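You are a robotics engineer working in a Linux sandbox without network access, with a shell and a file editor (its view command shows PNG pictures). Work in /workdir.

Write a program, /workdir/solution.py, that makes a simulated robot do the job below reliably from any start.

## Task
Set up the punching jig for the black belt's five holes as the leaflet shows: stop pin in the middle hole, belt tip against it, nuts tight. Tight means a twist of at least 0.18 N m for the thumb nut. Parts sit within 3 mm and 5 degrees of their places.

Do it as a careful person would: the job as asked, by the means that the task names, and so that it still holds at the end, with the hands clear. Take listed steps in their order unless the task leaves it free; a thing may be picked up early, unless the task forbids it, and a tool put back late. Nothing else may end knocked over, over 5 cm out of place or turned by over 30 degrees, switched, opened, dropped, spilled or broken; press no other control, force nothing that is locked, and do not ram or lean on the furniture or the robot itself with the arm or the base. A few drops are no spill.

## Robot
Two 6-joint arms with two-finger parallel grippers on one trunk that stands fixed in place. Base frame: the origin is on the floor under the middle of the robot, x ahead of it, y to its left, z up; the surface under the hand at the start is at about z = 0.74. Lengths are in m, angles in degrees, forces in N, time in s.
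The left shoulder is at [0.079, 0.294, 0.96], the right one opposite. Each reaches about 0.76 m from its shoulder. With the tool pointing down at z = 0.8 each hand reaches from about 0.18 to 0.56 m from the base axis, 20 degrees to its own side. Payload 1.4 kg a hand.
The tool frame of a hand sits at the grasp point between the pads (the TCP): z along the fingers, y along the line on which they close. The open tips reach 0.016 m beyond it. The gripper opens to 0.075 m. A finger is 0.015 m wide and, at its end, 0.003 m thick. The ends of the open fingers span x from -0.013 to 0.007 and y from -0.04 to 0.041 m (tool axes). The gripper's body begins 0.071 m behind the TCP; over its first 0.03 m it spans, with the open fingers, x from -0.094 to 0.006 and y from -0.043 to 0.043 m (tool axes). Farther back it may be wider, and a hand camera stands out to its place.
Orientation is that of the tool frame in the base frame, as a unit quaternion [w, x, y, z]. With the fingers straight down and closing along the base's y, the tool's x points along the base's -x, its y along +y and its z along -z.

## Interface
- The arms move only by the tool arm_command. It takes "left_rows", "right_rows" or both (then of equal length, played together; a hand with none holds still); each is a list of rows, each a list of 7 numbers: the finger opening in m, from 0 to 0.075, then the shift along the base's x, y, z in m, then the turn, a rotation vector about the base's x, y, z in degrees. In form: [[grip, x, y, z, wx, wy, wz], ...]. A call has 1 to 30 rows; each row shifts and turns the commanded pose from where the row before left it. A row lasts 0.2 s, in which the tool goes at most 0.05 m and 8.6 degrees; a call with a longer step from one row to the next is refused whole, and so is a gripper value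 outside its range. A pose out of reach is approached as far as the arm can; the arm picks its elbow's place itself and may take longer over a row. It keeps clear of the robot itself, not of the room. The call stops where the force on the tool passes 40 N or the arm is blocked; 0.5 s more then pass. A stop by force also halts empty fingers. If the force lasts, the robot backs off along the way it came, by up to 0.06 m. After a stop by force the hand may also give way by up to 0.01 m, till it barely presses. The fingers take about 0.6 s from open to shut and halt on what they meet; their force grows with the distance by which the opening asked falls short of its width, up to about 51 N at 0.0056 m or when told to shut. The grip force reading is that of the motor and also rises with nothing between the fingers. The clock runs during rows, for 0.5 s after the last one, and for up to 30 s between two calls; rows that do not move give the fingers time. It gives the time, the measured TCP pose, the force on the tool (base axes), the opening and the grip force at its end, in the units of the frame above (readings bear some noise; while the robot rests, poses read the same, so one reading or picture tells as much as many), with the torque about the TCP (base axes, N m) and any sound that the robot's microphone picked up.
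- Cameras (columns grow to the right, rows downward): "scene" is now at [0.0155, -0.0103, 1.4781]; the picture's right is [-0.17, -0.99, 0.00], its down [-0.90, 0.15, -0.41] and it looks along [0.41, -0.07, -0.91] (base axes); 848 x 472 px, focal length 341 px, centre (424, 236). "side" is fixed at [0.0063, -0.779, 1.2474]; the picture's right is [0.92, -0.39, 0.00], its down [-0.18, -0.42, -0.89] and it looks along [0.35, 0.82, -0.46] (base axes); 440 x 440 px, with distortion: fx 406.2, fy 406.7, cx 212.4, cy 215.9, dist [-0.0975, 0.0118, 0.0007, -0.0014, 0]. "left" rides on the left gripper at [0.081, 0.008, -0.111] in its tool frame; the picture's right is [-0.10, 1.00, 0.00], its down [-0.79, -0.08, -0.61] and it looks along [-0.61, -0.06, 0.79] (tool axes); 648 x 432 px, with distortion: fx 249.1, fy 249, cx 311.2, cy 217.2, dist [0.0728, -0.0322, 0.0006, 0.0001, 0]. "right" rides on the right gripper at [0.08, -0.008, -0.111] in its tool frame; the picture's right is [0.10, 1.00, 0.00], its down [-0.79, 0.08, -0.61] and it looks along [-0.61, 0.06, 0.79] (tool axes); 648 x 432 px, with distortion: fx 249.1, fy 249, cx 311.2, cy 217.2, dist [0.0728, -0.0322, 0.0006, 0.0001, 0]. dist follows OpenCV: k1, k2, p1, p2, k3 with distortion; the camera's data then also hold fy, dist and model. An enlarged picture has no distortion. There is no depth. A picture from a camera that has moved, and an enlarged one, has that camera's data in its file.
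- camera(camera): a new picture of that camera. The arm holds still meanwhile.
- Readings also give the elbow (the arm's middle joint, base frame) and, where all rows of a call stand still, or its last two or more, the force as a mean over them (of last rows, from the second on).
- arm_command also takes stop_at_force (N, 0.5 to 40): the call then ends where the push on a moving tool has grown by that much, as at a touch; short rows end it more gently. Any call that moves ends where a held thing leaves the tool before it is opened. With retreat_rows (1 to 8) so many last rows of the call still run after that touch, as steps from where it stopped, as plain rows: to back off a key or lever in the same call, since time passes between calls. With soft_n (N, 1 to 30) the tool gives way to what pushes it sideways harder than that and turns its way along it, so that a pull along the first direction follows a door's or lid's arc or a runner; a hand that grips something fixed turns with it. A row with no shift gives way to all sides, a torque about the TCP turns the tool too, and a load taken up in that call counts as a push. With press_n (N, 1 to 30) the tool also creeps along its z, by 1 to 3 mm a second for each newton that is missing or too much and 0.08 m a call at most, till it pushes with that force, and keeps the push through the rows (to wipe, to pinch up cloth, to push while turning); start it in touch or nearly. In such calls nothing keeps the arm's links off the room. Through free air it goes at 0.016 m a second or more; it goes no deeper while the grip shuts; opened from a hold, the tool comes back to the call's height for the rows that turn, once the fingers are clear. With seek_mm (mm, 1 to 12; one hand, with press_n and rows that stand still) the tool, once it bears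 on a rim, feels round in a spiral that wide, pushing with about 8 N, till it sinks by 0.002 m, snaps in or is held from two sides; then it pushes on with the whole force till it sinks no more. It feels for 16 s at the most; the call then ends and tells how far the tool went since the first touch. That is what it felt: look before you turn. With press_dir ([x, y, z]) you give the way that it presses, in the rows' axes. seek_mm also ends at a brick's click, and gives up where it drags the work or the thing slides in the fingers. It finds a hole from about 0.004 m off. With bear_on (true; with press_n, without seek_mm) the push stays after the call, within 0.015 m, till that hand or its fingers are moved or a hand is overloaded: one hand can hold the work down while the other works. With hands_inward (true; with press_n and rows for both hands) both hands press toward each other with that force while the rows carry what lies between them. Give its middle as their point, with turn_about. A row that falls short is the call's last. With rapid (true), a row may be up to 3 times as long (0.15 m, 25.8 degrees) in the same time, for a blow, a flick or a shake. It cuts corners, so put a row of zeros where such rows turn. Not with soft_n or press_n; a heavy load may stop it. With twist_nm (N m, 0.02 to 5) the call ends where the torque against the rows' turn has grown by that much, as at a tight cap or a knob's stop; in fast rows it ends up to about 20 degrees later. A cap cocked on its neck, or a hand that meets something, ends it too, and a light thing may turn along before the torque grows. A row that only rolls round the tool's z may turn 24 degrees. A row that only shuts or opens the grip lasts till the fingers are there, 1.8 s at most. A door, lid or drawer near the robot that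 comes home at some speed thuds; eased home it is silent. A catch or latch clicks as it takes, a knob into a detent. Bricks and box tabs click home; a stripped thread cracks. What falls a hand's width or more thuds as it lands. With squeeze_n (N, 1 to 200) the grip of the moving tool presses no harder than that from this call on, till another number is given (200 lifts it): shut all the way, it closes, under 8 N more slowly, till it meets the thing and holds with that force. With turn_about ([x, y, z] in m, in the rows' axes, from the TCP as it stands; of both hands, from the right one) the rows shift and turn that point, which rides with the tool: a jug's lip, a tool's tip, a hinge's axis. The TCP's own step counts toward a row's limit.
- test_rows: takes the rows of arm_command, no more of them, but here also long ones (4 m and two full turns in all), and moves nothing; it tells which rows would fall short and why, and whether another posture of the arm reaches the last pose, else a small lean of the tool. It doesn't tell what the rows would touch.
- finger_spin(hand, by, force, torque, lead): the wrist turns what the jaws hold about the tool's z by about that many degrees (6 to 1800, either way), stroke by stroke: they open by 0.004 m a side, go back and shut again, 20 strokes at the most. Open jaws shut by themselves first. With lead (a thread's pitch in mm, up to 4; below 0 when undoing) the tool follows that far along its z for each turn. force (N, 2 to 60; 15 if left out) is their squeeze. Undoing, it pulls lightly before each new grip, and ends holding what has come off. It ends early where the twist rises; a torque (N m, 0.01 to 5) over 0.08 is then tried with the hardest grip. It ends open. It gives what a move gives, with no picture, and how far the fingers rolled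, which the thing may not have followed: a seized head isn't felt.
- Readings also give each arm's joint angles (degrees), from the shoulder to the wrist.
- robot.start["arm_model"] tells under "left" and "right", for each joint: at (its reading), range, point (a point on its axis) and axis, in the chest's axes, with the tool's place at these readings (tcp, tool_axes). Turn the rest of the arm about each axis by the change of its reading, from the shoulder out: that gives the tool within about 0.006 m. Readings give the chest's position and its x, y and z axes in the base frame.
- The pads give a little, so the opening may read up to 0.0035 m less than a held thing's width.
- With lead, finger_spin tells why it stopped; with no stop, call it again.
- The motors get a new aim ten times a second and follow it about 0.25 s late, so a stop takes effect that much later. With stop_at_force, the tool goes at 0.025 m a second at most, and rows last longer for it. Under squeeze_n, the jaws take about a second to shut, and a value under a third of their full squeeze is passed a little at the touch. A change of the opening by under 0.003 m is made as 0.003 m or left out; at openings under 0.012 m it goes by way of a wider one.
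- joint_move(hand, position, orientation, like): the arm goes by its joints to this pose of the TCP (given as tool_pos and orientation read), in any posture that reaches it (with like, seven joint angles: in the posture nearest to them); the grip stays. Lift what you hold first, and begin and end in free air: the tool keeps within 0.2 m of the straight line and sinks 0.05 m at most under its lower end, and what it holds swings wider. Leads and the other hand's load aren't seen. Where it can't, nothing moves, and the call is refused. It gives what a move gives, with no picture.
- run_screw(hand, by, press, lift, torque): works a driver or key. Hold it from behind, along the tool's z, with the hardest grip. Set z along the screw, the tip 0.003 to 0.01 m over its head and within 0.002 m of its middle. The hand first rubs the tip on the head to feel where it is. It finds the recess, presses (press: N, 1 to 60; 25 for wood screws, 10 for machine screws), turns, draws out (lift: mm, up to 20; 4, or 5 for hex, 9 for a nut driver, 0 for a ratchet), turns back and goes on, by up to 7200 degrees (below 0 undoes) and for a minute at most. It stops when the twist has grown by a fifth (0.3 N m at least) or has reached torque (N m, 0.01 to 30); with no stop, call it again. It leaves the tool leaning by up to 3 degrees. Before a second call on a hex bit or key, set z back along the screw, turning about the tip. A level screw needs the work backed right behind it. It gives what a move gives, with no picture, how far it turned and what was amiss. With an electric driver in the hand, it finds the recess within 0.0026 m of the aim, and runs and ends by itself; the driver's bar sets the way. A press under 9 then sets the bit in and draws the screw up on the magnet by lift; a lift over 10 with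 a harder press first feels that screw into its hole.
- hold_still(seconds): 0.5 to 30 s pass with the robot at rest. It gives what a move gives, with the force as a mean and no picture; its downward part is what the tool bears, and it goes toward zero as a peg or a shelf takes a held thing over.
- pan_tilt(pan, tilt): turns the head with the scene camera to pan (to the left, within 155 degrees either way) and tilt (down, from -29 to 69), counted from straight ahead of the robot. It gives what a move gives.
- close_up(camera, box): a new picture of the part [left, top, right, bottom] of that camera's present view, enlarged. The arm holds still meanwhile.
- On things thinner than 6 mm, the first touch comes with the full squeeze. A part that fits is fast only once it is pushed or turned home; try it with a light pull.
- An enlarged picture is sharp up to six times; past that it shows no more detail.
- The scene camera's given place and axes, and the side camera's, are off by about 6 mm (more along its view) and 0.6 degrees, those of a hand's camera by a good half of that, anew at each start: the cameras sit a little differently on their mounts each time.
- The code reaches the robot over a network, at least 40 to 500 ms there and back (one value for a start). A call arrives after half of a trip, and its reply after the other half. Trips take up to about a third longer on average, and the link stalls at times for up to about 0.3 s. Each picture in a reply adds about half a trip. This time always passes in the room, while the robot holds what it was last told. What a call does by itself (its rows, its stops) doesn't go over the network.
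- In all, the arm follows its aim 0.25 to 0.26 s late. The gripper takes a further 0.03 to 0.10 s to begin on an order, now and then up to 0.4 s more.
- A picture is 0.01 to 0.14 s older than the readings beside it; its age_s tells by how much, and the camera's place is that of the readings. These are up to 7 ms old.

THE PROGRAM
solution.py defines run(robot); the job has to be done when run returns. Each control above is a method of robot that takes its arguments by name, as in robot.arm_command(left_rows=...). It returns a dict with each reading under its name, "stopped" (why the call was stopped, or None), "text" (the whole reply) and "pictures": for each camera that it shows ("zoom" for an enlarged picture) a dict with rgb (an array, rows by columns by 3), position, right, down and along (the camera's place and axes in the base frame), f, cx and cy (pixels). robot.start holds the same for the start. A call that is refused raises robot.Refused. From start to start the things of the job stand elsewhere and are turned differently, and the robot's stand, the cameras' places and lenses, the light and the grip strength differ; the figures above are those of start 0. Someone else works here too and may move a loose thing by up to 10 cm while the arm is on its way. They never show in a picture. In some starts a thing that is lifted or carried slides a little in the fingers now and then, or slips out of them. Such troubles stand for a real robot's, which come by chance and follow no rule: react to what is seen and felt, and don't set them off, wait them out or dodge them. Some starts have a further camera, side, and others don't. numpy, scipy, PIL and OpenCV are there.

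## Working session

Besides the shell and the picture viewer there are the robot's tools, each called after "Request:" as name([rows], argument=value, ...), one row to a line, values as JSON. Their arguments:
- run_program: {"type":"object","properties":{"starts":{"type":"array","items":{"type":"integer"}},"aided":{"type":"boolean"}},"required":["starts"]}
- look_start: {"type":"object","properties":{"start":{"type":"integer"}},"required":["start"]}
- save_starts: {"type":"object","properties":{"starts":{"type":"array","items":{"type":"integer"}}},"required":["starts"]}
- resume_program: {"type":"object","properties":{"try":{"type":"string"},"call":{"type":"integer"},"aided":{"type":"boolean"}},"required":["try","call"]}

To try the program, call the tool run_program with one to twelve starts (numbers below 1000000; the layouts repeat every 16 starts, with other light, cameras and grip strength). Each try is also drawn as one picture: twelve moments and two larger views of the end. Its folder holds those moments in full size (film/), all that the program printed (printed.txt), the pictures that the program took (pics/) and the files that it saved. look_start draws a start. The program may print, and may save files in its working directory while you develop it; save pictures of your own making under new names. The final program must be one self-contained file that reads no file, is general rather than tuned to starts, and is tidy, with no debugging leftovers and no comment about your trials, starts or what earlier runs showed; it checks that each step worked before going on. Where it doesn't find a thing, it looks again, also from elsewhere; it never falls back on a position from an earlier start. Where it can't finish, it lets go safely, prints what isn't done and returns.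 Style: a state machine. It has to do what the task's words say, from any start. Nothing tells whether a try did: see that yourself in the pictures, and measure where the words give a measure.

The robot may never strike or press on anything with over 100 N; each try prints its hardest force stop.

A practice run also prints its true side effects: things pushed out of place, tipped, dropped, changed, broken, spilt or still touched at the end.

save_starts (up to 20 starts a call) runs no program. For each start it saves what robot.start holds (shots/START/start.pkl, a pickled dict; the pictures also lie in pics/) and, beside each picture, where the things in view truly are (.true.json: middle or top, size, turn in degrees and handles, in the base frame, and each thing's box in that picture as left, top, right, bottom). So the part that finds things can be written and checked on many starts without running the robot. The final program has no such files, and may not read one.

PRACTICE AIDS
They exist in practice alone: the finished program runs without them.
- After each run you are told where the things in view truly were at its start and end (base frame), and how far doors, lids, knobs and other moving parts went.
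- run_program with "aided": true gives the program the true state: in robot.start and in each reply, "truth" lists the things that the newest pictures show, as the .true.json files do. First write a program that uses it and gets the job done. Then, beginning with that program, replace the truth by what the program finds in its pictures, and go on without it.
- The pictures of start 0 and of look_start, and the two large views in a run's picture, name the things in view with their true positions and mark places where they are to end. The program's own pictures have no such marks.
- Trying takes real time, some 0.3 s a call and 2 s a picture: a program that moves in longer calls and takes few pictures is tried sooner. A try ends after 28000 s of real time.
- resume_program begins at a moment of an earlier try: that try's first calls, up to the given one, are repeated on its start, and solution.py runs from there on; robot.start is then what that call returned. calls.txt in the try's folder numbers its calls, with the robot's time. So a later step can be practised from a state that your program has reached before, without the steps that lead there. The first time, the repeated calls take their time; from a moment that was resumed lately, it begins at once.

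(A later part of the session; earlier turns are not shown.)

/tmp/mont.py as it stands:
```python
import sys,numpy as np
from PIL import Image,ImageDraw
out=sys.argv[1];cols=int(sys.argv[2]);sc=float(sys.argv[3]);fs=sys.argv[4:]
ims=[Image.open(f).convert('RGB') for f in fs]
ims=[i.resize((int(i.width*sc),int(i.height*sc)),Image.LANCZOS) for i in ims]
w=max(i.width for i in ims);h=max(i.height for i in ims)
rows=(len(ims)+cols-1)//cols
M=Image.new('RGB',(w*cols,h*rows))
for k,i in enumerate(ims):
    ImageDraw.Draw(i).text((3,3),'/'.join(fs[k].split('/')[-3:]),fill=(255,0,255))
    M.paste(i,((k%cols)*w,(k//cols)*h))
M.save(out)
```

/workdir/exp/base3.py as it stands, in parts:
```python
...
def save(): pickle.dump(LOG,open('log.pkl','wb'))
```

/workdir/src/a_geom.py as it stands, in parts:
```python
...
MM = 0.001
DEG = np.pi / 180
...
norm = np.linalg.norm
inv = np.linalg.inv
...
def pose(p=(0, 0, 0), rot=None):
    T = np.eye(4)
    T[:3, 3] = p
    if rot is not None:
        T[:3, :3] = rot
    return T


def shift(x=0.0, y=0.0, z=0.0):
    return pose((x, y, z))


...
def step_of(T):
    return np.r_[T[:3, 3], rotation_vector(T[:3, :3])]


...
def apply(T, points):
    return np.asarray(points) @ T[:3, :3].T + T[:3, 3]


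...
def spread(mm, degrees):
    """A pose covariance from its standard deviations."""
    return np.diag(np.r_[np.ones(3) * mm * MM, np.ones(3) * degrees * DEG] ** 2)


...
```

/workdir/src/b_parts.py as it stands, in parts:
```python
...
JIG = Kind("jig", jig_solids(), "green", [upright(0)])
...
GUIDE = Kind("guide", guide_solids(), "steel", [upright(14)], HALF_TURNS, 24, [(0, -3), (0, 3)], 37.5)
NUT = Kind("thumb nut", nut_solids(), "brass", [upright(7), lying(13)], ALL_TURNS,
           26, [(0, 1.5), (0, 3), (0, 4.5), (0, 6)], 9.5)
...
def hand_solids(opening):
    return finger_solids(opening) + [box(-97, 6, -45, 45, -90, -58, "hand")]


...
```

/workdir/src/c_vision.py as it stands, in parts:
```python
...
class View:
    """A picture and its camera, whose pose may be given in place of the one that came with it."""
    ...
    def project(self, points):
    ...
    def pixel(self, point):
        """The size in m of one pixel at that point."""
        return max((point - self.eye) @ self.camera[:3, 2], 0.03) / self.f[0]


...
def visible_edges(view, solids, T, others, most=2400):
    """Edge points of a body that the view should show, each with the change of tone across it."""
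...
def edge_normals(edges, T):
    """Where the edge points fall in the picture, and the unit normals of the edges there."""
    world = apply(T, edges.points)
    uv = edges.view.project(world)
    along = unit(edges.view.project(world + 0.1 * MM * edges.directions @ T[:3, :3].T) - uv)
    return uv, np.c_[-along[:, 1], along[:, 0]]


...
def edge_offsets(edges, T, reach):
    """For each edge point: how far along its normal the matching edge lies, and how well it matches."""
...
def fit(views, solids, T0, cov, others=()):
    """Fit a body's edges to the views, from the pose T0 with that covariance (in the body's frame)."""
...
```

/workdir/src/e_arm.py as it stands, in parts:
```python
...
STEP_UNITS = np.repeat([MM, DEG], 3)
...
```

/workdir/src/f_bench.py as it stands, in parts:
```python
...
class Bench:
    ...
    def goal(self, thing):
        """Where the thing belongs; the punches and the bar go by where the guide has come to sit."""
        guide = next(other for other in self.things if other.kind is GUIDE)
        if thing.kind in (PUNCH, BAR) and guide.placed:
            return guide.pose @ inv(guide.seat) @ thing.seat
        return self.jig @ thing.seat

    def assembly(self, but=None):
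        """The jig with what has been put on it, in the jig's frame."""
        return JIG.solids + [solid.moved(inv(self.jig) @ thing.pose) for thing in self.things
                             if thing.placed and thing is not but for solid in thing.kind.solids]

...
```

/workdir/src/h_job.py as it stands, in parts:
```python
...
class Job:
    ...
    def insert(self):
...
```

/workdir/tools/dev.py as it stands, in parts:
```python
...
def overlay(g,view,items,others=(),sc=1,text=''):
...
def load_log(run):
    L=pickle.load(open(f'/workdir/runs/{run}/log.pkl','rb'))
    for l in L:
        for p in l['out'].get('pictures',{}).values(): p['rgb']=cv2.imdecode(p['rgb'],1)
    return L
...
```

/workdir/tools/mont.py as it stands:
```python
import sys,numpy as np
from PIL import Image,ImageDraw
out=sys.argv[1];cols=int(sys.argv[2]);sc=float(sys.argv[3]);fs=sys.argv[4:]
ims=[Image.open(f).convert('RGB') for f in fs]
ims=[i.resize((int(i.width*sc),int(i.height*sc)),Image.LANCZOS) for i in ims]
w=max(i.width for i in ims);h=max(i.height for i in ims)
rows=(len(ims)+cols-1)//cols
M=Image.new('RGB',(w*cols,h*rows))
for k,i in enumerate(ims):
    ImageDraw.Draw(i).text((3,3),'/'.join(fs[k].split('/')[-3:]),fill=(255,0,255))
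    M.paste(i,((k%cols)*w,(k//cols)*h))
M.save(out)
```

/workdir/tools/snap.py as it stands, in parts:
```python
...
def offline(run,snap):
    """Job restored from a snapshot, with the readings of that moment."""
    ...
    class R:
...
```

```bash
cd /workdir && cat exp/debug.py exp/base3.py exp/full.py tools/res.sh tools/snap.py tools/nuts.py tools/ed.py; cat exp/map.tmpl; cat exp/seat.tmpl; ls runs; free -m; df -h /workdir /tmp
```

```text
DBG=open('debug.txt','w',buffering=1)
def dbg(*a): print(len(LOG)+BASE[0],*a,file=DBG)
U6=np.r_[[MM]*3,[DEG]*3]
_fit=fit; NF=[0]; os.makedirs('fits',exist_ok=True)
def _name(solids):
    for k in (JIG,RACK,HOLDER,PAD,PIN,BELT,GUIDE,NUT,PUNCH,BAR):
        if solids[0] is k.solids[0]: return k.name.split()[-1]
    return solids[0].material
def fit(views,solids,T0,cov,others=()):
    f=_fit(views,solids,T0,cov,others); NF[0]+=1; n=_name(solids)
    d=np.r_[f.pose[:3,3]-T0[:3,3],rotation_vector(f.pose[:3,:3]@T0[:3,:3].T)]/U6
    scene=views[0].size[0]>700
    if not scene or f.quality<0.7 or len(views)>1 or views[0].f[0]>1000: dbg('  fit',NF[0],'S' if scene else 'H',n,'q%.2f'%f.quality,f.count,d)
    if not scene or views[0].f[0]>1000:
        ims=[]
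        for v in views:
            im=v.rgb.copy(); e=visible_edges(v,solids,f.pose,others)
            if len(e.points):
                uv,nn=edge_normals(e,f.pose); off,m=edge_offsets(e,f.pose,3)
                for p,o,k in zip(uv,off,m):
                    q=(p+0.5).astype(int); im[max(q[1]-1,0):q[1]+1,max(q[0]-1,0):q[0]+1]=(0,255,0) if k>0.2 and abs(o)<1.5 else (255,255,0) if k>0.2 else (255,0,0)
            ims.append(im)
        Image.fromarray(np.hstack(ims)).save('fits/%03d_%s.jpg'%(NF[0],n),quality=88)
        FITS.append(dict(n=NF[0],call=len(LOG),name=n,cams=[(v.call,v.camera.copy()) for v in views],T0=T0,cov=cov,fit=tuple(f),others=[(_name(s),len(s),T) for s,T in others]))
    return f
FITS=[]
_vi=View.__init__
def _init(self,*a,**k): _vi(self,*a,**k); self.call=len(LOG)
View.__init__=_init
SNAP=("plan","insert","recover","finish","release","survey")
KINDS={k.name:k for k in (JIG,RACK,HOLDER,PAD,PIN,BELT,GUIDE,NUT,PUNCH,BAR)}
class _P(pickle.Pickler):
    def persistent_id(s,o):
        if isinstance(o,Kind): return ('k',o.name)
        if isinstance(o,Link): return ('link',)
        if isinstance(o,Relief): return ('none',)
        if isinstance(o,View): return ('v',cv2.imencode('.png',o.rgb)[1].tobytes() if o.size[0]>700 else None,tuple(o.size),tuple(o.f),tuple(o.centre),tuple(o.dist),o.camera.tolist())
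        if isinstance(o,Transfer): return ('t',o.arm.side,*[np.asarray(v).tolist() for v in o[1:]])
        if isinstance(o,type) and o.__name__ in ('Job','Arm','Bench','Thing'): return ('c',o.__name__)
BASE=[0]
def snapshot(job,name):
    os.makedirs('snap',exist_ok=True)
    with open('snap/%04d_%s.pkl'%(len(LOG)+BASE[0],name),'wb') as f: _P(f).dump(job.__dict__)
def restore(robot,path):
    link=Link(robot); BASE[0]=int(os.path.basename(path)[:4])
    class U(pickle.Unpickler):
        def persistent_load(s,p):
            if p[0]=='k': return KINDS[p[1]]
            if p[0]=='link': return link
            if p[0]=='c': return globals()[p[1]]
            if p[0]=='t': return p
            if p[0]=='v':
                rgb=cv2.imdecode(np.frombuffer(p[1],np.uint8),1) if p[1] else np.zeros((*p[2][::-1],3),np.uint8)
                return View(dict(rgb=rgb,f=p[3][0],fy=p[3][1],cx=p[4][0]+.5,cy=p[4][1]+.5,dist=p[5]),np.array(p[6]))
    job=Job.__new__(Job); job.__dict__=U(open(path,'rb')).load()
    if job.transfer:
        t=job.transfer; job.transfer=Transfer(job.arms[t[1]=='right'],*[np.array(v) if isinstance(v,list) else v for v in t[2:]])
        job.relief=job.bench.relief(job.thing)
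    if 'left_tool_pos' not in link.readings: link.call('hold_still',seconds=0.5)
    return job
def _wrap(name):
    f=getattr(Job,name)
    def g(self,*a,**k):
        dbg('==',name,self.thing and self.thing.kind.name,'t=%.0f'%self.link.readings['clock'])
        if name in SNAP: snapshot(self,name)
        try: r=f(self,*a,**k)
        except Trouble as e: dbg('   TROUBLE',e); raise
        except Exception as e: import traceback; dbg('   TROUBLE CRASH',traceback.format_exc()); raise
        if name=='plan' and self.transfer and self.thing and not self.thing.placed:
            p=self.transfer; dbg('   plan',p.arm.side,'tilt %.0f'%np.degrees(np.arctan2(-p.grip[2,0],-p.grip[2,2])),'pinch',apply(p.grip,PINCH)*1000,'open',p.opening,'final',p.final,joints_for(p.arm.side,p.source@p.grip).round(),joints_for(p.arm.side,p.target@p.grip).round())
        if name in('stroke','grasp'): dbg('   grip',self.arm.opening,self.arm.read('gripper_force'),self.link.readings['stopped'],'Tz',self.arm.read('torque')[2])
        if name=='reach_nut': dbg('   ring',self.arm.side,len(self.ring),joints_for(self.arm.side,self.ring[0]).round(),joints_for(self.arm.side,self.ring[-1]).round(),'tilt %.0f'%np.degrees(np.arccos(-self.ring[0][2,2])))
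        if name=='tighten': dbg('   twist',self.thing.twist,'height',self.thing.pose[2,3]-self.bench.goal(self.thing)[2,3])
        if name=='check': dbg('   sits',step_of(inv(self.bench.goal(self.thing))@self.thing.pose)/U6)
        if name=='calibrate':
            for a in self.arms: dbg('   cal',a.side,a.error)
        return r
    g.__name__=name; setattr(Job,name,g)
for _n in 'prepare calibrate survey plan approach grasp carry align insert release check screw slide recover finish seek_hidden tighten regrip reach_nut stroke inspect give_up scout set_down wrench'.split():
    if hasattr(Job,_n): _wrap(_n)
_settle=Arm.settle
def settle(self,T,*a,**k):
    n=len(LOG); _settle(self,T,*a,**k); dbg('  settle',len(LOG)-n,'calls, left',np.r_[T[:3,3]-self.tool[:3,3],rotation_vector(T[:3,:3]@self.tool[:3,:3].T)]/U6)
Arm.settle=settle
_step=Arm.step
def step(self,T):
    A=self.tool; r=_step(self,T); dbg('    step',(T-A)[:3,3]*1e3,'short',r*1e3,'F',self.read('ft_force'),'T',self.read('torque')); return r
Arm.step=step
_lower=Arm.lower
def lower(self,T,*a,**k):
    r=_lower(self,T,*a,**k); dbg('  lower -> %.1f'%(r*1e3),'off',(self.tool-T)[:3,3]*1e3); return r
Arm.lower=lower
_bf=Bench.best_fit
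def best_fit(self,kind,guesses,*a,**k):
    r=_bf(self,kind,guesses,*a,**k); dbg('  guesses',kind.name,['%.2f@%.3f,%.3f'%(s,T[0,3],T[1,3]) for s,T in sorted(guesses,key=lambda g:-g[0])[:5]],'->',None if r is None else r[:3,3]); return r
Bench.best_fit=best_fit
def finish_debug():
    save(); pickle.dump(FITS,open('fits.pkl','wb'))
import pickle,time,os
from PIL import Image
np.set_printoptions(precision=2,suppress=True,linewidth=170)
LOG=[]
class L:
    def __init__(s,r): s.r=r; s.start=r.start; s.Refused=r.Refused; s.last=r.start; s.n=0
    def __getattr__(s,n):
        f=getattr(s.r,n)
        def g(**k):
            o=f(**k); s.n+=1
            if 'left_tool_pos' in o: s.last=o
            lo=dict(o,pictures={c:dict(p,rgb=cv2.imencode('.jpg',p['rgb'],[cv2.IMWRITE_JPEG_QUALITY,96])[1]) for c,p in o.get('pictures',{}).items()})
            LOG.append(dict(n=s.n,name=n,args=k,out=lo,state={a:b for a,b in s.last.items() if a!='pictures'}))
            return o
        return g
def save(): pickle.dump(LOG,open('log.pkl','wb'))
def run(robot):
    try: Job(L(robot)).run()
    finally: finish_debug()
# res.sh RUN SNAP STATE : debug build that resumes from a snapshot
cd /workdir; f=$(ls runs/$1/snap/$2*); cat > exp/res.py <<EOT
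def run(robot):
    try:
        j=restore(L(robot),'/workdir/$f'); j.run(j.$3)
    finally: finish_debug()
EOT
sh tools/build.sh res; echo $f
import sys; sys.path.insert(0,'/workdir/tools')
from dev import *
g=load_src()
np.set_printoptions(precision=3,suppress=True,linewidth=170)
def offline(run,snap):
    """Job restored from a snapshot, with the readings of that moment."""
    import os
    L=load_log(run); f=glob.glob(f'/workdir/runs/{run}/snap/{snap}*')[0]; n=int(os.path.basename(f)[:4])
    src=open('/workdir/exp/debug.py').read(); src=src[src.index('KINDS='):src.index('def _wrap')]
    g.update(pickle=pickle,os=os,LOG=[]); exec(src,g)
    class R:
        start=L[n-1]['state']
        class Refused(Exception): pass
    return g['restore'](R,f),L
def relief_pic(relief,out,x=(0.1,0.8),y=(-0.6,0.6),top=0.3,pts=()):
    i0,i1=[int((v+0.1)*1000) for v in x]; j0,j1=[int((v+0.9)*1000) for v in y]
    h=np.clip((relief.height-0.74)/top,0,1)**0.5; im=cv2.applyColorMap((h*255).astype(np.uint8),cv2.COLORMAP_JET)[...,::-1].copy()
    for p in pts:
        i,j=relief.cells(p); im[i,j]=255
    Image.fromarray(im[i0:i1,j0:j1][::-1,::-1]).save(out)
import sys,glob,re
for run in sys.argv[1:]:
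  for f in sorted(glob.glob(f'/workdir/runs/{run}_*/debug.txt')):
    L=open(f).read().split('\n')
    for i,l in enumerate(L):
        if '== insert thumb nut' in l:
            j=i+1
            while j<len(L) and 'lower ->' not in L[j]: j+=1
            if j>=len(L)-8: continue
            res=' '.join(L[j:j+8]); 
            if '== check' not in res: continue
            m=re.search(r'H nut (q\S+) \d+ (\[.*?\])',res)
            F=re.search(r'F (\[.*?\]) T (\[.*?\])',L[j-2]); F2=re.search(r'F (\[.*?\])',L[j-1])
            print(f.split('/')[-2][:12].ljust(12),l.split()[0].ljust(4),'BAD' if 'TROUBLE' in res else 'ok ',L[j].split('->')[1].ljust(30),'F',F[1].ljust(18),F2[1].ljust(18),m[1],m[2][:18])
def sub(f,a,b,n=1):
    f='/workdir/'+f; s=open(f).read(); assert s.count(a)>=1,(f,a); assert n==0 or s.count(a)==1,('ambiguous',f,a); open(f,'w').write(s.replace(a,b))
def cut(f,a,b,new=''):
    f='/workdir/'+f; s=open(f).read(); i=s.index(a); j=s.index(b,i) if b else len(s); open(f,'w').write(s[:i]+new+s[j:])
import glob
def run(robot):
    try:
        j=restore(L(robot),glob.glob('/workdir/runs/RUN/snap/SNAP_release*')[0]); arm=j.arm
        seat=j.tool_for(THREAD_LENGTH*MM); off=lambda:(arm.tool-seat)[:3,3]*1e3
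        print('tool x',seat[:3,0],'held',apply(j.held,(0,0,0))*1e3)
        def see():
            views=[arm.look(apply(j.transfer.target, [(a * 0.07, b * 0.05, 0) for a in SIGNS for b in SIGNS])),arm.look(apply(arm.tool@j.held,NUT.skin)-(0,0,0.004),4)]
            e,c,h=arm.error.copy(),arm.cov.copy(),j.held
            j.sight_jig(arm,views); j.sight_held(views,5,4); N=arm.tool@j.held
            print('  seen foot off',(apply(N,(0,0,-0.007))-apply(j.transfer.target,(0,0,0)))*1e3,'axis',N[:2,2]/DEG,'read',off())
            arm.error,arm.cov,j.held=e,c,h
        def pull(n=3):
            tr=[]
            for k in range(n): arm.step(raised(arm.tool,2*MM)); tr.append('%.1f/%.0f'%(off()[2],arm.read('ft_force')[2]))
            print('  pull',*tr)
        pull()
        for dx,dy,tw in [(0.7,-1.2,0),(0.7,-1.2,-15),(0.7,-1.2,-15)]:
            S=shift(dx*MM,dy*MM)@seat
            for k in range(8):
                e=(S-arm.tool)[:3,3]*(1,1,0)
                if norm(e)<0.25*MM or off()[2]<1: break
                arm.step(pose(e*0.8+(0,0,-0.3*MM))@arm.tool)
            h=arm.lower(S,np.inf,-6*MM); print((dx,dy,tw),'h %.1f'%(h*1e3),off(),arm.read('ft_force')); see()
            if tw:
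                axis=pose(j.transfer.target[:3,3]); arm.move([axis@turn('z',tw*k/3)@inv(axis)@arm.tool for k in (1,2,3)]); print('  turned',off(),arm.read('ft_force'),arm.read('torque'))
            pull()
    finally: finish_debug()
def run(robot):
    try:
        j=restore(L(robot),glob.glob('/workdir/runs/RUN/snap/SNAP_release*')[0]); arm=j.arm
        seat=j.tool_for(THREAD_LENGTH*MM)
        def say(s): print(s,((arm.tool-seat)[:3,3]*1e3),'F',arm.read('ft_force'),'t %.1f'%j.link.readings['clock'])
        def see():
            views=[arm.look(apply(j.transfer.target, [(a * 0.07, b * 0.05, 0) for a in SIGNS for b in SIGNS])),arm.look(apply(arm.tool@j.held,NUT.skin)-(0,0,0.004),4)]
            j.sight_jig(arm,views); j.sight_held(views,1,4); N=arm.tool@j.held
            print('  seen foot off',(apply(N,(0,0,-0.007))-apply(j.transfer.target,(0,0,0)))*1e3,'axis',N[:3,2]/DEG)
        say('before'); see()
        if VAR==0:
            arm.seek()
        if VAR==1:
            A=arm.tool; c=raised(seat,A[2,3]-seat[2,3])
            path=[A]+[raised(shift(1.8*MM*np.cos(a),1.8*MM*np.sin(a))@c,-1*MM) for a in np.arange(0,13)*np.pi/4]+[c]
            arm.drive(path)
        say('after'); see(); print(arm.lower(seat,np.inf,-6*MM)); say('lowered')
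        j.release()
        try: j.check(); print('ok')
        except Trouble as e: print(e)
    finally: finish_debug()
import glob
002_start4
003_start1
004_start1
005_start1
006_start1
006_start13
006_start2
006_start4
007_start1
008_start0
008_start1
008_start10
008_start11
008_start13
008_start15
008_start6
008_start7
009_start10
010_start0
011_start0
011_start1
012_start0
013_start0
014_start0
015_start0
015_start2
016_start0
016_start13
016_start2
016_start4
017_start0
017_start10
017_start13
017_start15
017_start3
017_start4
017_start6
017_start7
018_start1
018_start10
018_start13
018_start15
018_start3
018_start4
018_start6
018_start7
019_start6
020_start6
021_start100
021_start101
021_start102
021_start103
021_start104
021_start105
021_start106
021_start107
021_start108
021_start109
021_start110
021_start111
022_start104
023_start104
024_start104
025_start104
               total        used        free      shared  buff/cache   available
Mem:            3984         343        2642          13        1248        3641
Swap:              0           0           0
Filesystem      Size  Used Avail Use% Mounted on
/dev/vda        252G   13G   69G  16% /
/dev/vda        252G   13G   69G  16% /
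```

```bash
cd /workdir && cat tools/dev.py tools/sum.py; cat /tmp/bias.py; ls /tmp/*.py; ls runs/025_start104 runs/021_start104 runs/021_start104/snap | head -150
```

```text
import sys,json,glob,pickle,os
from PIL import Image
def load_src(*names):
    g={}
    for f in sorted(glob.glob('/workdir/src/*.py')):
        if not names or os.path.basename(f)[0] in names: exec(compile(open(f).read(),f,'exec'),g)
    return g
import numpy as np, cv2
def pic(f):
    f=f if f.endswith('.png') else glob.glob(f+'*.png')[0]
    p=json.load(open(f[:-4]+'.json')); p['rgb']=np.array(Image.open(f).convert('RGB')); return p
def overlay(g,view,items,others=(),sc=1,text=''):
    im=cv2.resize(view.rgb,None,fx=sc,fy=sc,interpolation=cv2.INTER_CUBIC)
    for solids,T in items:
        e=g['visible_edges'](view,solids,T,others)
        if len(e.points)==0: continue
        uv,n=g['edge_normals'](e,T); off,m=g['edge_offsets'](e,T,3)
        for p,o,k in zip(uv,off,m):
            c=(0,255,0) if k>0.2 and abs(o)<1.5 else (255,255,0) if k>0.2 else (255,0,0)
            q=((p+0.5)*sc).astype(int); im[max(q[1]-1,0):q[1]+1,max(q[0]-1,0):q[0]+1]=c
    cv2.putText(im,text,(4,14),0,0.45,(255,0,255),1)
    return im
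def sheet(ims,out,cols=3,sc=1):
    ims=[cv2.resize(i,None,fx=sc,fy=sc,interpolation=cv2.INTER_AREA) for i in ims]
    w=max(i.shape[1] for i in ims);h=max(i.shape[0] for i in ims);rows=(len(ims)+cols-1)//cols
    M=np.zeros((rows*h,cols*w,3),np.uint8)
    for k,i in enumerate(ims): M[k//cols*h:k//cols*h+i.shape[0],k%cols*w:k%cols*w+i.shape[1]]=i
    Image.fromarray(M).save(out)
def load_log(run):
    L=pickle.load(open(f'/workdir/runs/{run}/log.pkl','rb'))
    for l in L:
        for p in l['out'].get('pictures',{}).values(): p['rgb']=cv2.imdecode(p['rgb'],1)
    return L
def bundle(g,make,D,items,free,iters=4):
    """items: list of [views,T,cov,others]; refines dims D (mm) jointly with the poses."""
    G=type('G',(),g)
    for it in range(iters):
        S=make(D); Sk=[make({**D,k:D[k]+0.05}) for k in free]
        H=np.eye(len(free))*0.3; b=np.zeros(len(free)); rr=[]
        for item in items:
            views,T,cov,others=item[:4]
            r=g['fit'](views,S,T,cov,others); item[1]=T=r.pose
            A=[];B=[];O=[];W=[]
            for v in views:
                eye=g['apply'](np.linalg.inv(T),v.eye)
                e=g['visible_edges'](v,S,T,others)
                if len(e.points)<8: continue
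                off,m=g['edge_offsets'](e,T,4 if it<2 else 3); Jp=g['edge_jacobian'](e,T); uv,n=g['edge_normals'](e,T)
                # which solid/edge does each point belong to: nearest dense sample
                from scipy.spatial import cKDTree
                def dense(SS,ref):
                    out=[]
                    for s,s0 in zip(SS,ref):
                        if hasattr(s,'rims'):
                            rims=s.rims[1:] if s.flat else s.rims
                            P=[s.rim(z,rad,90)[0] for z,rad in rims]
                            if not s.flat: P+=[P[0]+(P[1]-P[0])*t for t in np.linspace(0.03,0.97,16)]
                            out+=P
                        else:
                            out+=[a+(c-a)*np.linspace(0.002,0.998,120)[:,None] for a,c in s.lines]
                    return np.vstack(out)
                P0=dense(S,S); idx=cKDTree(P0).query(e.points)[1]
                Jd=np.stack([((v.project(g['apply'](T,e.points+(dense(s,S)[idx]-P0[idx])))-uv)*n).sum(1)/0.05 for s in Sk],1)
                A.append(Jp);B.append(Jd);O.append(off);W.append(m/(1+(off/2)**2)**2)
            if not A: continue
            A,B,O,W=np.vstack(A),np.vstack(B),np.hstack(O),np.hstack(W)
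            Hp=A.T@(A*W[:,None])+np.linalg.inv(cov+1e-12*np.eye(6))*(item[4] if len(item)>4 else 1); C=B.T@(A*W[:,None])
            H+=B.T@(B*W[:,None])-C@np.linalg.solve(Hp,C.T); b+=B.T@(W*O)-C@np.linalg.solve(Hp,A.T@(W*O))
            rr.append((r.quality,np.sqrt(np.average(O**2,weights=W))))
        d=np.linalg.solve(H,b)
        for k,x in zip(free,d): D[k]+=x
        print(it,np.mean(rr,0).round(3),np.min(rr,0).round(2),{k:round(float(D[k]),2) for k in free})
    return D
def fit_items(g,run,name,pick=None):
    L=load_log(run); F=pickle.load(open(f'/workdir/runs/{run}/fits.pkl','rb')); out=[]
    for f in F:
        if f['name']!=name or (pick and not pick(f)): continue
        views=[g['View'](list(L[c-1]['out']['pictures'].values())[0],cam) for c,cam in f['cams']]
        st=L[f['call']-1]['state']; others=[]
        for n,k,T in f['others']:
            if n=='hand' and k>2:
                side=min(('left','right'),key=lambda s:np.linalg.norm(np.array(st[s+'_tool_pos'])-T[:3,3])); others.append((g['hand_solids'](st[side+'_grip_width']),T))
            elif n=='jig' and name!='jig': others.append((g['JIG'].solids,T))
        out.append([views,f['fit'][0],f['cov'],others,1,f['n']])
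    return out
import sys,glob,re
for f in sorted(glob.glob(f'/workdir/runs/{sys.argv[1]}_*/debug.txt')):
    L=open(f).read().split('\n'); print(f.split('/')[-2],L[-2].split()[0],'calls',[l for l in L if ' t=' in l][-1].split()[-1])
    last=''
    for l in L:
        if '==' in l and 'recover' not in l: last=l.split('==')[1].split(' t=')[0]
        if 'TROUBLE' in l: print('    ',l.split()[0],last,':',l.split('TROUBLE')[1][:100])
        m=re.search(r'H (\w+) q(0\.\d+)',l)
        if m and float(m[2])<0.55 and 'scout' not in last and len(sys.argv)>2: print('       low',last,l[:40])
import sys,re; sys.path.insert(0,'/workdir/tools')
from dev import *
g=load_src(); globals().update(g)
np.set_printoptions(precision=2,suppress=True,linewidth=170)
K={k.name.split()[-1]:k for k in (PAD,PIN,GUIDE,NUT,PUNCH,BAR,BELT)}
if not os.path.exists('/tmp/chk.pkl'):
  D=[]
  for d in sorted(glob.glob('/workdir/runs/021_*')+glob.glob('/workdir/runs/018_*')):
    if not os.path.exists(d+'/log.pkl'): continue
    run=os.path.basename(d); L=pickle.load(open(d+'/log.pkl','rb')); F={f['n']:f for f in pickle.load(open(d+'/fits.pkl','rb'))}
    T=open(d+'/debug.txt').read().split('\n')
    for i,l in enumerate(T):
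        if '== check' in l and 'sits' in T[i+3]:
            f=F[int(re.search(r'fit (\d+)',T[i+2])[1])]; c,cam=f['cams'][0]; p=list(L[c-1]['out']['pictures'].values())[0]
            st=L[c-1]['state']; hand=[T_ for n,k,T_ in f['others'] if n=='hand' and k>2][0]; jig=[T_ for n,k,T_ in f['others'] if n=='jig'][0]
            D.append(dict(run=run,name=f['name'],p=p,cam=cam,T0=f['T0'],hand=hand,jig=jig))
  pickle.dump(D,open('/tmp/chk.pkl','wb'))
D=pickle.load(open('/tmp/chk.pkl','rb'))
def others(d):
    o=[(hand_solids(0.075),d['hand']),(JIG.solids,d['jig'])]
    if d['name'] in('nut','punch','bar'): o.append((GUIDE.solids,d['jig']@shift(z=0.0381)))
    return o
def view(d): return View(dict(d['p'],rgb=cv2.imdecode(d['p']['rgb'],1)),d['cam'])
if __name__=='__main__':
  for name in sys.argv[1:]:
    R=[]
    for d in [d for d in D if d['name']==name][:36]:
        f=fit([view(d)],K[name].solids,d['T0'],spread(2,1),others(d)); f=fit([view(d)],K[name].solids,f.pose,spread(5,1),others(d))
        ray=d['T0'][:3,3]-d['cam'][:3,3]; e=(f.pose-d['T0'])[:3,3]; t=d['hand'][:3,:3].T@e
        R.append([e@unit(ray)*1e3,e@unit(ray)/norm(ray)*100,*(t*1e3),f.quality])
    R=np.array(R); print(name,len(R),'along mm,%, tool xyz, q: median',np.median(R,0),'sd',R.std(0))
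/tmp/a.py
/tmp/all.py
/tmp/b.py
/tmp/bias.py
/tmp/bp.py
/tmp/det.py
/tmp/ds.py
/tmp/e1.py
/tmp/e2.py
/tmp/e3.py
/tmp/e4.py
/tmp/edge.py
/tmp/ev.py
/tmp/g.py
/tmp/good018.py
/tmp/jit.py
/tmp/k.py
/tmp/lay.py
/tmp/models.py
/tmp/mont.py
/tmp/p.py
/tmp/plan.py
/tmp/q.py
/tmp/r1.py
/tmp/sag.py
/tmp/t.py
/tmp/t2.py
runs/021_start104:
calls.txt
debug.txt
film
film.png
fits
fits.pkl
log.pkl
pics
printed.txt
snap
solution.py

runs/021_start104/snap:
0058_survey.pkl
0064_plan.pkl
0102_insert.pkl
0114_release.pkl
0119_survey.pkl
0125_plan.pkl
0154_insert.pkl
0168_release.pkl
0173_survey.pkl
0179_plan.pkl
0209_insert.pkl
0232_release.pkl
0237_survey.pkl
0243_plan.pkl
0277_insert.pkl
0294_release.pkl
0299_survey.pkl
0306_plan.pkl
0341_insert.pkl
0350_release.pkl
0355_plan.pkl
0461_survey.pkl
0468_plan.pkl
0493_insert.pkl
0499_release.pkl
0504_recover.pkl
0507_survey.pkl
0513_plan.pkl
0518_recover.pkl
0521_survey.pkl
0527_plan.pkl
0560_insert.pkl
0567_release.pkl
0572_recover.pkl
0575_survey.pkl
0589_plan.pkl
0624_plan.pkl
0624_recover.pkl
0627_survey.pkl
0642_plan.pkl
0673_plan.pkl
0673_recover.pkl
0676_survey.pkl
0690_plan.pkl
0793_recover.pkl
0796_survey.pkl
0810_plan.pkl
0859_plan.pkl
0861_plan.pkl
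0863_plan.pkl
0865_plan.pkl
0867_plan.pkl
0869_plan.pkl
0871_plan.pkl
0873_plan.pkl
0875_plan.pkl
0877_plan.pkl
0879_plan.pkl
0881_plan.pkl
0883_plan.pkl
0885_plan.pkl
0887_plan.pkl
0889_plan.pkl
0891_plan.pkl
0893_plan.pkl
0895_plan.pkl
0897_plan.pkl
0899_plan.pkl
0901_plan.pkl
0903_plan.pkl
0905_plan.pkl
0907_plan.pkl
0909_plan.pkl
0911_plan.pkl
0913_plan.pkl
0915_plan.pkl
0917_plan.pkl
0919_plan.pkl
0921_plan.pkl
0923_plan.pkl
0925_plan.pkl
0927_plan.pkl
0929_plan.pkl
0931_plan.pkl
0933_plan.pkl
0935_plan.pkl
0944_recover.pkl
0947_survey.pkl
0960_plan.pkl
1014_plan.pkl
1014_recover.pkl
1017_survey.pkl
1032_plan.pkl
1040_plan.pkl
1042_plan.pkl
1044_plan.pkl
1046_plan.pkl
1048_plan.pkl
1050_plan.pkl
1052_plan.pkl
1054_plan.pkl
1056_plan.pkl
1058_plan.pkl
1060_plan.pkl
1062_plan.pkl
1064_plan.pkl
1066_plan.pkl
1068_plan.pkl
1070_plan.pkl
1072_plan.pkl
1074_plan.pkl
1076_plan.pkl
1078_plan.pkl
1080_plan.pkl
1082_plan.pkl
1090_recover.pkl
1093_survey.pkl
1107_plan.pkl
1140_plan.pkl
1140_recover.pkl
1143_survey.pkl
1155_plan.pkl
1255_recover.pkl
1258_survey.pkl
1271_plan.pkl
1372_recover.pkl
1375_survey.pkl
1388_plan.pkl

runs/025_start104:
calls.txt
debug.txt
film
film.png
fits
fits.pkl
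```

```bash
cd /workdir && cat runs/025_start104/printed.txt | head -40; ls runs/025_start104/fits runs/025_start104/pics; grep -n "fit" runs/025_start104/debug.txt | head -30
```

```text
tool x [-0.5   0.86  0.01] held [-1.36  0.13 11.43]
  pull 0.7/0 1.5/-1 3.2/-1
(0.7, -1.2, 0) h -1.6 [ 1.14 -1.43 -1.03] [0.9 0.7 3. ]
  seen foot off [ 1.39 -1.66 -1.22] axis [-0.54  0.58] read [ 1.12 -1.35 -0.73]
  pull -0.9/-1 -0.5/-1 1.2/-2
(0.7, -1.2, -15) h -1.8 [ 0.72 -1.5  -1.59] [-3.4 -1.4  3.2]
  seen foot off [ 0.97 -1.69 -1.18] axis [-0.44  0.5 ] read [ 0.75 -1.45 -0.76]
  turned [ 0.3  -0.53 -1.66] [-3.6 -2.4  4.8] [-0.01 -0.02 -0.03]
  pull -0.9/1 -0.3/-5 -0.3/-6
(0.7, -1.2, -15) h -1.2 [ 1.08 -1.17 -0.36] [ 1.4  0.6 -2.8]
  seen foot off [ 0.87 -1.31 -0.62] axis [-0.38 -0.1 ] read [ 1.08 -1.39 -0.67]
  turned [ 1.1  -1.34 -0.77] [-1.6 -1.1 -2.7] [0.06 0.   0.04]
  pull -0.4/-5 0.2/-9 0.9/-13
runs/025_start104/fits:
001_jig.jpg
002_nut.jpg
003_jig.jpg
004_nut.jpg
005_jig.jpg
006_nut.jpg

runs/025_start104/pics:
565_zoom.json
565_zoom.png
566_zoom.json
566_zoom.png
583_zoom.json
583_zoom.png
584_zoom.json
584_zoom.png
595_zoom.json
595_zoom.png
596_zoom.json
596_zoom.png
16:515   fit 1 H jig q0.68 1567 [ 0.04 -0.17 -0.38 -0.06 -0.01 -0.01]
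17:515   fit 2 H nut q0.77 255 [ 0.19 -0.31 -0.49 -0.93 -0.5  -0.01]
35:533   fit 3 H jig q0.69 1555 [ 0.1  -0.04 -0.79  0.02 -0.09 -0.02]
36:533   fit 4 H nut q0.78 255 [ 0.16 -0.23 -0.41 -0.78 -0.45 -0.  ]
46:544   fit 5 H jig q0.66 1249 [-0.04  0.22  0.3   0.01  0.09 -0.07]
47:544   fit 6 H nut q0.77 244 [-0.02  0.19  0.05 -0.19 -0.15 -0.  ]
```

```bash
cd /workdir && python tools/mont.py /tmp/m.png 1 1 runs/025_start104/fits/002_nut.jpg runs/025_start104/fits/006_nut.jpg && python -c "
from PIL import Image; print(Image.open('/tmp/m.png').size)"
```

```text
(1296, 872)
```

View /tmp/m.png

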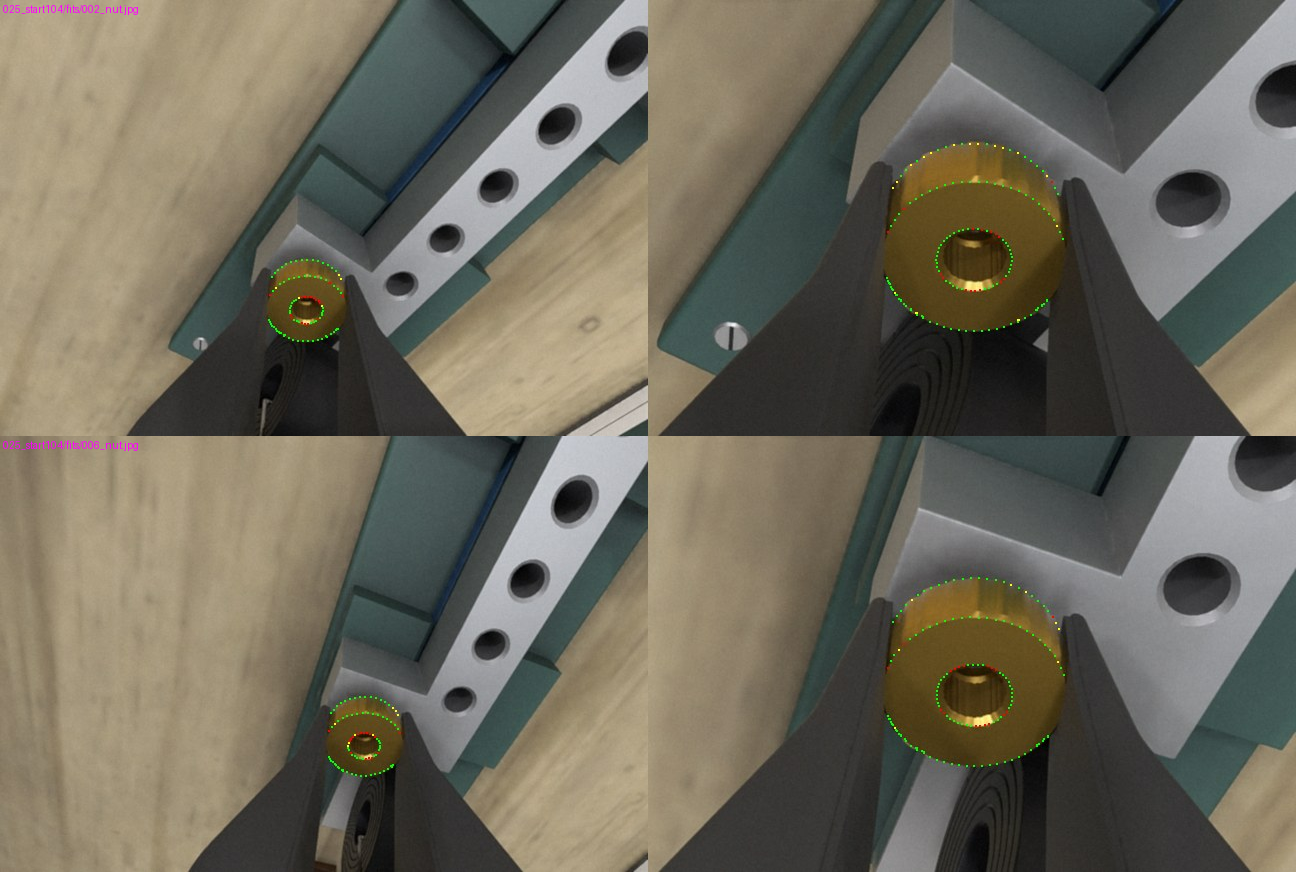

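```bash
cd /workdir && cat > /tmp/h1.py <<'E'
import sys,re; sys.path.insert(0,'/workdir/tools')
from snap import *
globals().update(g)
j,_=offline('021_start104','0499')
L=load_log('025_start104'); F=pickle.load(open('/workdir/runs/025_start104/fits.pkl','rb'))
S=j.bench.assembly()
for k in (0,2,4):
    fj,fn=F[k],F[k+1]
    views=[View(list(L[c-1]['out']['pictures'].values())[0],cam) for c,cam in fn['cams']]
    hand=[T for n,kk,T in fn['others'] if n=='hand' and kk>2][0]
    oth=[(hand_solids(0.0245),hand),(NUT.solids,fn['fit'][0])]
    r=fit(views,S,j.bench.jig,spread(4,1),oth); r=fit(views,S,r.pose,spread(4,1),oth)
    print('jig free',step_of(inv(j.bench.jig)@r.pose)/STEP_UNITS,r.quality,np.sqrt(np.diag(r.cov))/STEP_UNITS)
    true=r.pose@j.thing.seat@shift(z=7*MM)
    oth=[(hand_solids(0.0245),hand),(S,r.pose)]
    n=fit(views,NUT.solids,true,spread(5,5),oth); n=fit(views,NUT.solids,n.pose,spread(5,5),oth)
    print(' nut free (tool axes)',hand[:3,:3].T@(n.pose-true)[:3,3]*1e3,hand[:3,:3].T@n.pose[:3,2]/DEG,n.quality)
    n=fit(views,NUT.solids,true,spread(5,0.01),oth); n=fit(views,NUT.solids,n.pose,spread(5,0.01),oth)
    print(' nut upright',hand[:3,:3].T@(n.pose-true)[:3,3]*1e3,n.quality)
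    v=views[1]; e=visible_edges(v,NUT.solids,true,oth); off,m=edge_offsets(e,true,5); uv,nn=edge_normals(e,true)
    P=apply(inv(hand)@true,e.points); C=apply(inv(hand)@true,(0,0,0)); ang=np.degrees(np.arctan2(P[:,1]-C[1],P[:,0]-C[0]))
    c=v.project(apply(true,np.c_[0*e.points[:,:2],e.points[:,2]])); sg=np.sign(((uv-c)*nn).sum(1))
    key=np.c_[e.points[:,2]*1e3,2*norm(e.points[:,:2],axis=1)*1e3].round(1)
    px=v.pixel(true[:3,3])*1e3
    for kk in np.unique(key,axis=0):
        s=(key==kk).all(1)&(m>0.1); o=np.argsort(ang[s])
        if s.sum()>3: print('  ',kk,' '.join('%.0f:%.2f'%(a,b) for a,b in list(zip(ang[s][o],(off*sg)[s][o]*px))[::3]))
    if k==4: Image.fromarray(overlay(g,v,[(NUT.solids,true)],oth,sc=4)[480:1400,850:1800]).save('/tmp/m.png')
E
python /tmp/h1.py
```

```text
jig free [ 0.064  0.079 -0.121  0.032 -0.065 -0.039] 0.6892115422594918 [0.081 0.109 0.149 0.088 0.074 0.057]
 nut free (tool axes) [-2.206  0.318  1.29 ] [  1.527   0.366 -57.274] 0.7388766027809532
 nut upright [-1.781  0.294  0.79 ] 0.7199108013079007
   [-2.7 25.8] -65:0.24 -5:0.76
   [-2.7 25.9] 0:-0.30 60:-0.68
   [ 6.2 25.8] -145:0.59 -135:0.42 -120:0.19 125:0.67
   [ 6.2 25.9] -145:0.58 127:0.61
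   [ 7.  10.4] -164:-0.54 -142:-0.59 -120:0.21 -91:-0.35 -70:-0.72 -48:-0.57 9:-0.43 44:-0.30 65:-0.35 94:-0.20 115:0.59 137:-0.45
   [ 7.  25.2] -165:0.76 -150:0.71 -135:0.42 -120:0.14 -64:-0.14 -49:0.74 -5:0.15 15:-0.15 30:-0.24 45:-0.77 60:0.28 120:0.34 135:0.56 150:0.45
jig free [ 0.043  0.096 -0.095  0.083 -0.027 -0.043] 0.6820770849950546 [0.081 0.109 0.151 0.088 0.072 0.057]
 nut free (tool axes) [-2.179 -0.02   1.398] [  1.487   0.528 -57.274] 0.7250039042694983
 nut upright [-1.665 -0.004  0.782] 0.7195158973393216
   [-2.7 25.8] -70:-0.20 -55:-0.34 35:0.45
   [-2.7 25.9] -35:-0.71 15:0.11
   [ 6.2 25.8] -145:0.70 -135:0.67 -120:0.34 130:0.29
   [ 6.2 25.9] -145:0.70 -114:0.28
   [ 7.  10.4] -157:-0.51 -135:-0.56 -106:-0.57 -84:-0.15 -62:-0.49 -41:-0.75 16:-0.26 44:-0.42 66:-0.58 94:-0.12 116:0.28 137:-0.65
   [ 7.  10.5] -113:0.35 159:0.73
   [ 7.  25.2] -180:0.73 -165:0.75 -145:0.57 -130:0.56 -114:0.51 -69:-0.02 -54:0.33 -34:-0.60 -19:-0.49 -5:0.32 10:-0.15 25:-0.33 40:0.24 55:0.32 120:0.29 135:0.29 150:0.62 170:0.74
jig free [ 0.088 -0.033 -0.039 -0.071 -0.118 -0.045] 0.6660546958377549 [0.136 0.112 0.191 0.088 0.132 0.067]
 nut free (tool axes) [-1.767  0.51   0.979] [  0.869  -0.782 -57.284] 0.7253081672935535
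 nut upright [-1.805  0.428  1.015] 0.7134424796625739
   [-2.7 25.8] -65:-0.65 25:0.16
   [-2.7 25.9] -15:0.32 50:-0.75
   [ 6.2 25.8] -155:0.60 -131:0.40 -121:-0.02 141:0.62
   [ 6.2 25.9] -140:0.41 -120:-0.02
   [ 7.  10.4] -173:0.75 -151:0.58 -121:0.16 -99:-0.24 -77:-0.57 -56:-0.46 23:-0.46 51:-0.54 79:-0.03 101:0.36 122:-0.06 165:0.49
   [ 7.  10.5] -129:0.24 65:-0.27
   [ 7.  25.2] -175:0.57 -160:0.50 -145:0.31 -130:0.29 -115:0.08 -59:-0.44 -39:-0.76 -24:-0.73 1:-0.14 15:-0.01 30:0.19 45:-0.69 60:0.31 125:0.72 145:0.74 170:0.74
```

View /tmp/m.png

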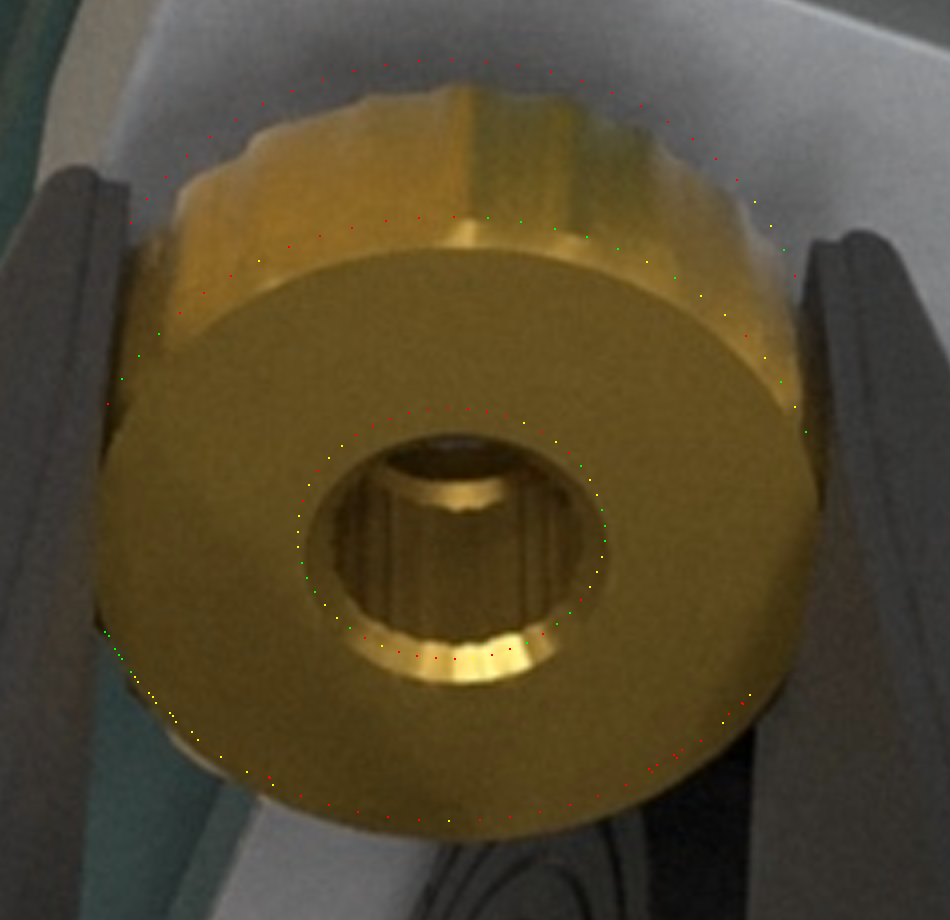

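```bash
cd /workdir && grep -n "sits" runs/021_start104/debug.txt | head; cat > /tmp/h2.py <<'E'
import sys,re; sys.path.insert(0,'/workdir/tools')
from snap import *
globals().update(g)
j,_=offline('021_start104','0499')
L=load_log('025_start104'); F=pickle.load(open('/workdir/runs/025_start104/fits.pkl','rb'))
S=j.bench.assembly(); guide=j.bench.things[3]; print(j.thing.seat[:3,3])
for k in (0,2,4):
    fj,fn=F[k],F[k+1]
    views=[View(list(L[c-1]['out']['pictures'].values())[0],cam) for c,cam in fn['cams']]
    hand=[T for n,kk,T in fn['others'] if n=='hand' and kk>2][0]
    oth=[(hand_solids(0.0245),hand),(NUT.solids,fn['fit'][0])]
    stud=j.thing.seat@shift(z=7*MM); n=fn['fit'][0]; R=hand[:3,:3].T
    rest=[t.body for t in j.bench.things if t.placed]
    r=fit(views,JIG.solids,j.bench.jig,spread(4,1),oth+rest); r=fit(views,JIG.solids,r.pose,spread(4,1),oth+rest)
    print('by jig  ',R@(n-r.pose@stud)[:3,3]*1e3,r.quality,r.count,step_of(inv(j.bench.jig)@r.pose)/STEP_UNITS)
    o2=oth+[(JIG.solids,j.bench.jig)]+[t.body for t in j.bench.things if t.placed and t is not guide]
    r=fit(views,GUIDE.solids,guide.pose,spread(4,1),o2); r=fit(views,GUIDE.solids,r.pose,spread(4,1),o2)
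    G=j.bench.goal(guide)
    print('by guide',R@(n-r.pose@inv(guide.seat)@stud)[:3,3]*1e3,r.quality,r.count,step_of(inv(G)@r.pose)/STEP_UNITS, step_of(inv(G)@guide.pose)/STEP_UNITS)
    if k==0: Image.fromarray(np.vstack([overlay(g,v,[(S,j.bench.jig)],oth,sc=2) for v in views[:1]])).save('/tmp/m.png')
E
python /tmp/h2.py
```

```text
111:119    sits [0.29 0.15 0.   0.   0.   0.15]
161:173    sits [-0.33  0.57  0.    0.    0.    0.  ]
221:237    sits [-1.3   0.23  0.    0.    0.    0.1 ]
276:299    sits [ 0.89 -0.11  0.    0.    0.   -0.14]
325:355    sits [0.36 0.2  7.   0.   0.   0.  ]
[ 0.06  -0.031  0.059]
by jig   [-1.908  0.601  0.814] 0.8029491893351735 539 [ 0.327  0.051 -0.356  0.224 -0.086  0.046]
by guide [-1.513  0.838  1.276] 0.7030048003771586 884 [ 0.872 -0.071 -0.151 -0.422  0.009 -0.288] [ 0.886 -0.114  0.     0.     0.    -0.141]
by jig   [-1.636  0.155  0.858] 0.8098302191573702 536 [ 0.271  0.06  -0.224  0.129  0.012  0.037]
by guide [-1.346  0.536  1.2  ] 0.7089725474232567 881 [ 0.869 -0.111 -0.086 -0.352  0.072 -0.282] [ 0.886 -0.114  0.     0.     0.    -0.141]
by jig   [-0.759 -0.728  2.995] 0.7879745348995582 336 [ 0.108 -0.79   1.736 -1.567  0.164  0.264]
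by guide [-0.91   0.851  0.789] 0.7143114325074241 783 [ 0.93  -0.034 -0.133 -0.201 -0.183 -0.301] [ 0.886 -0.114  0.     0.     0.    -0.141]
```

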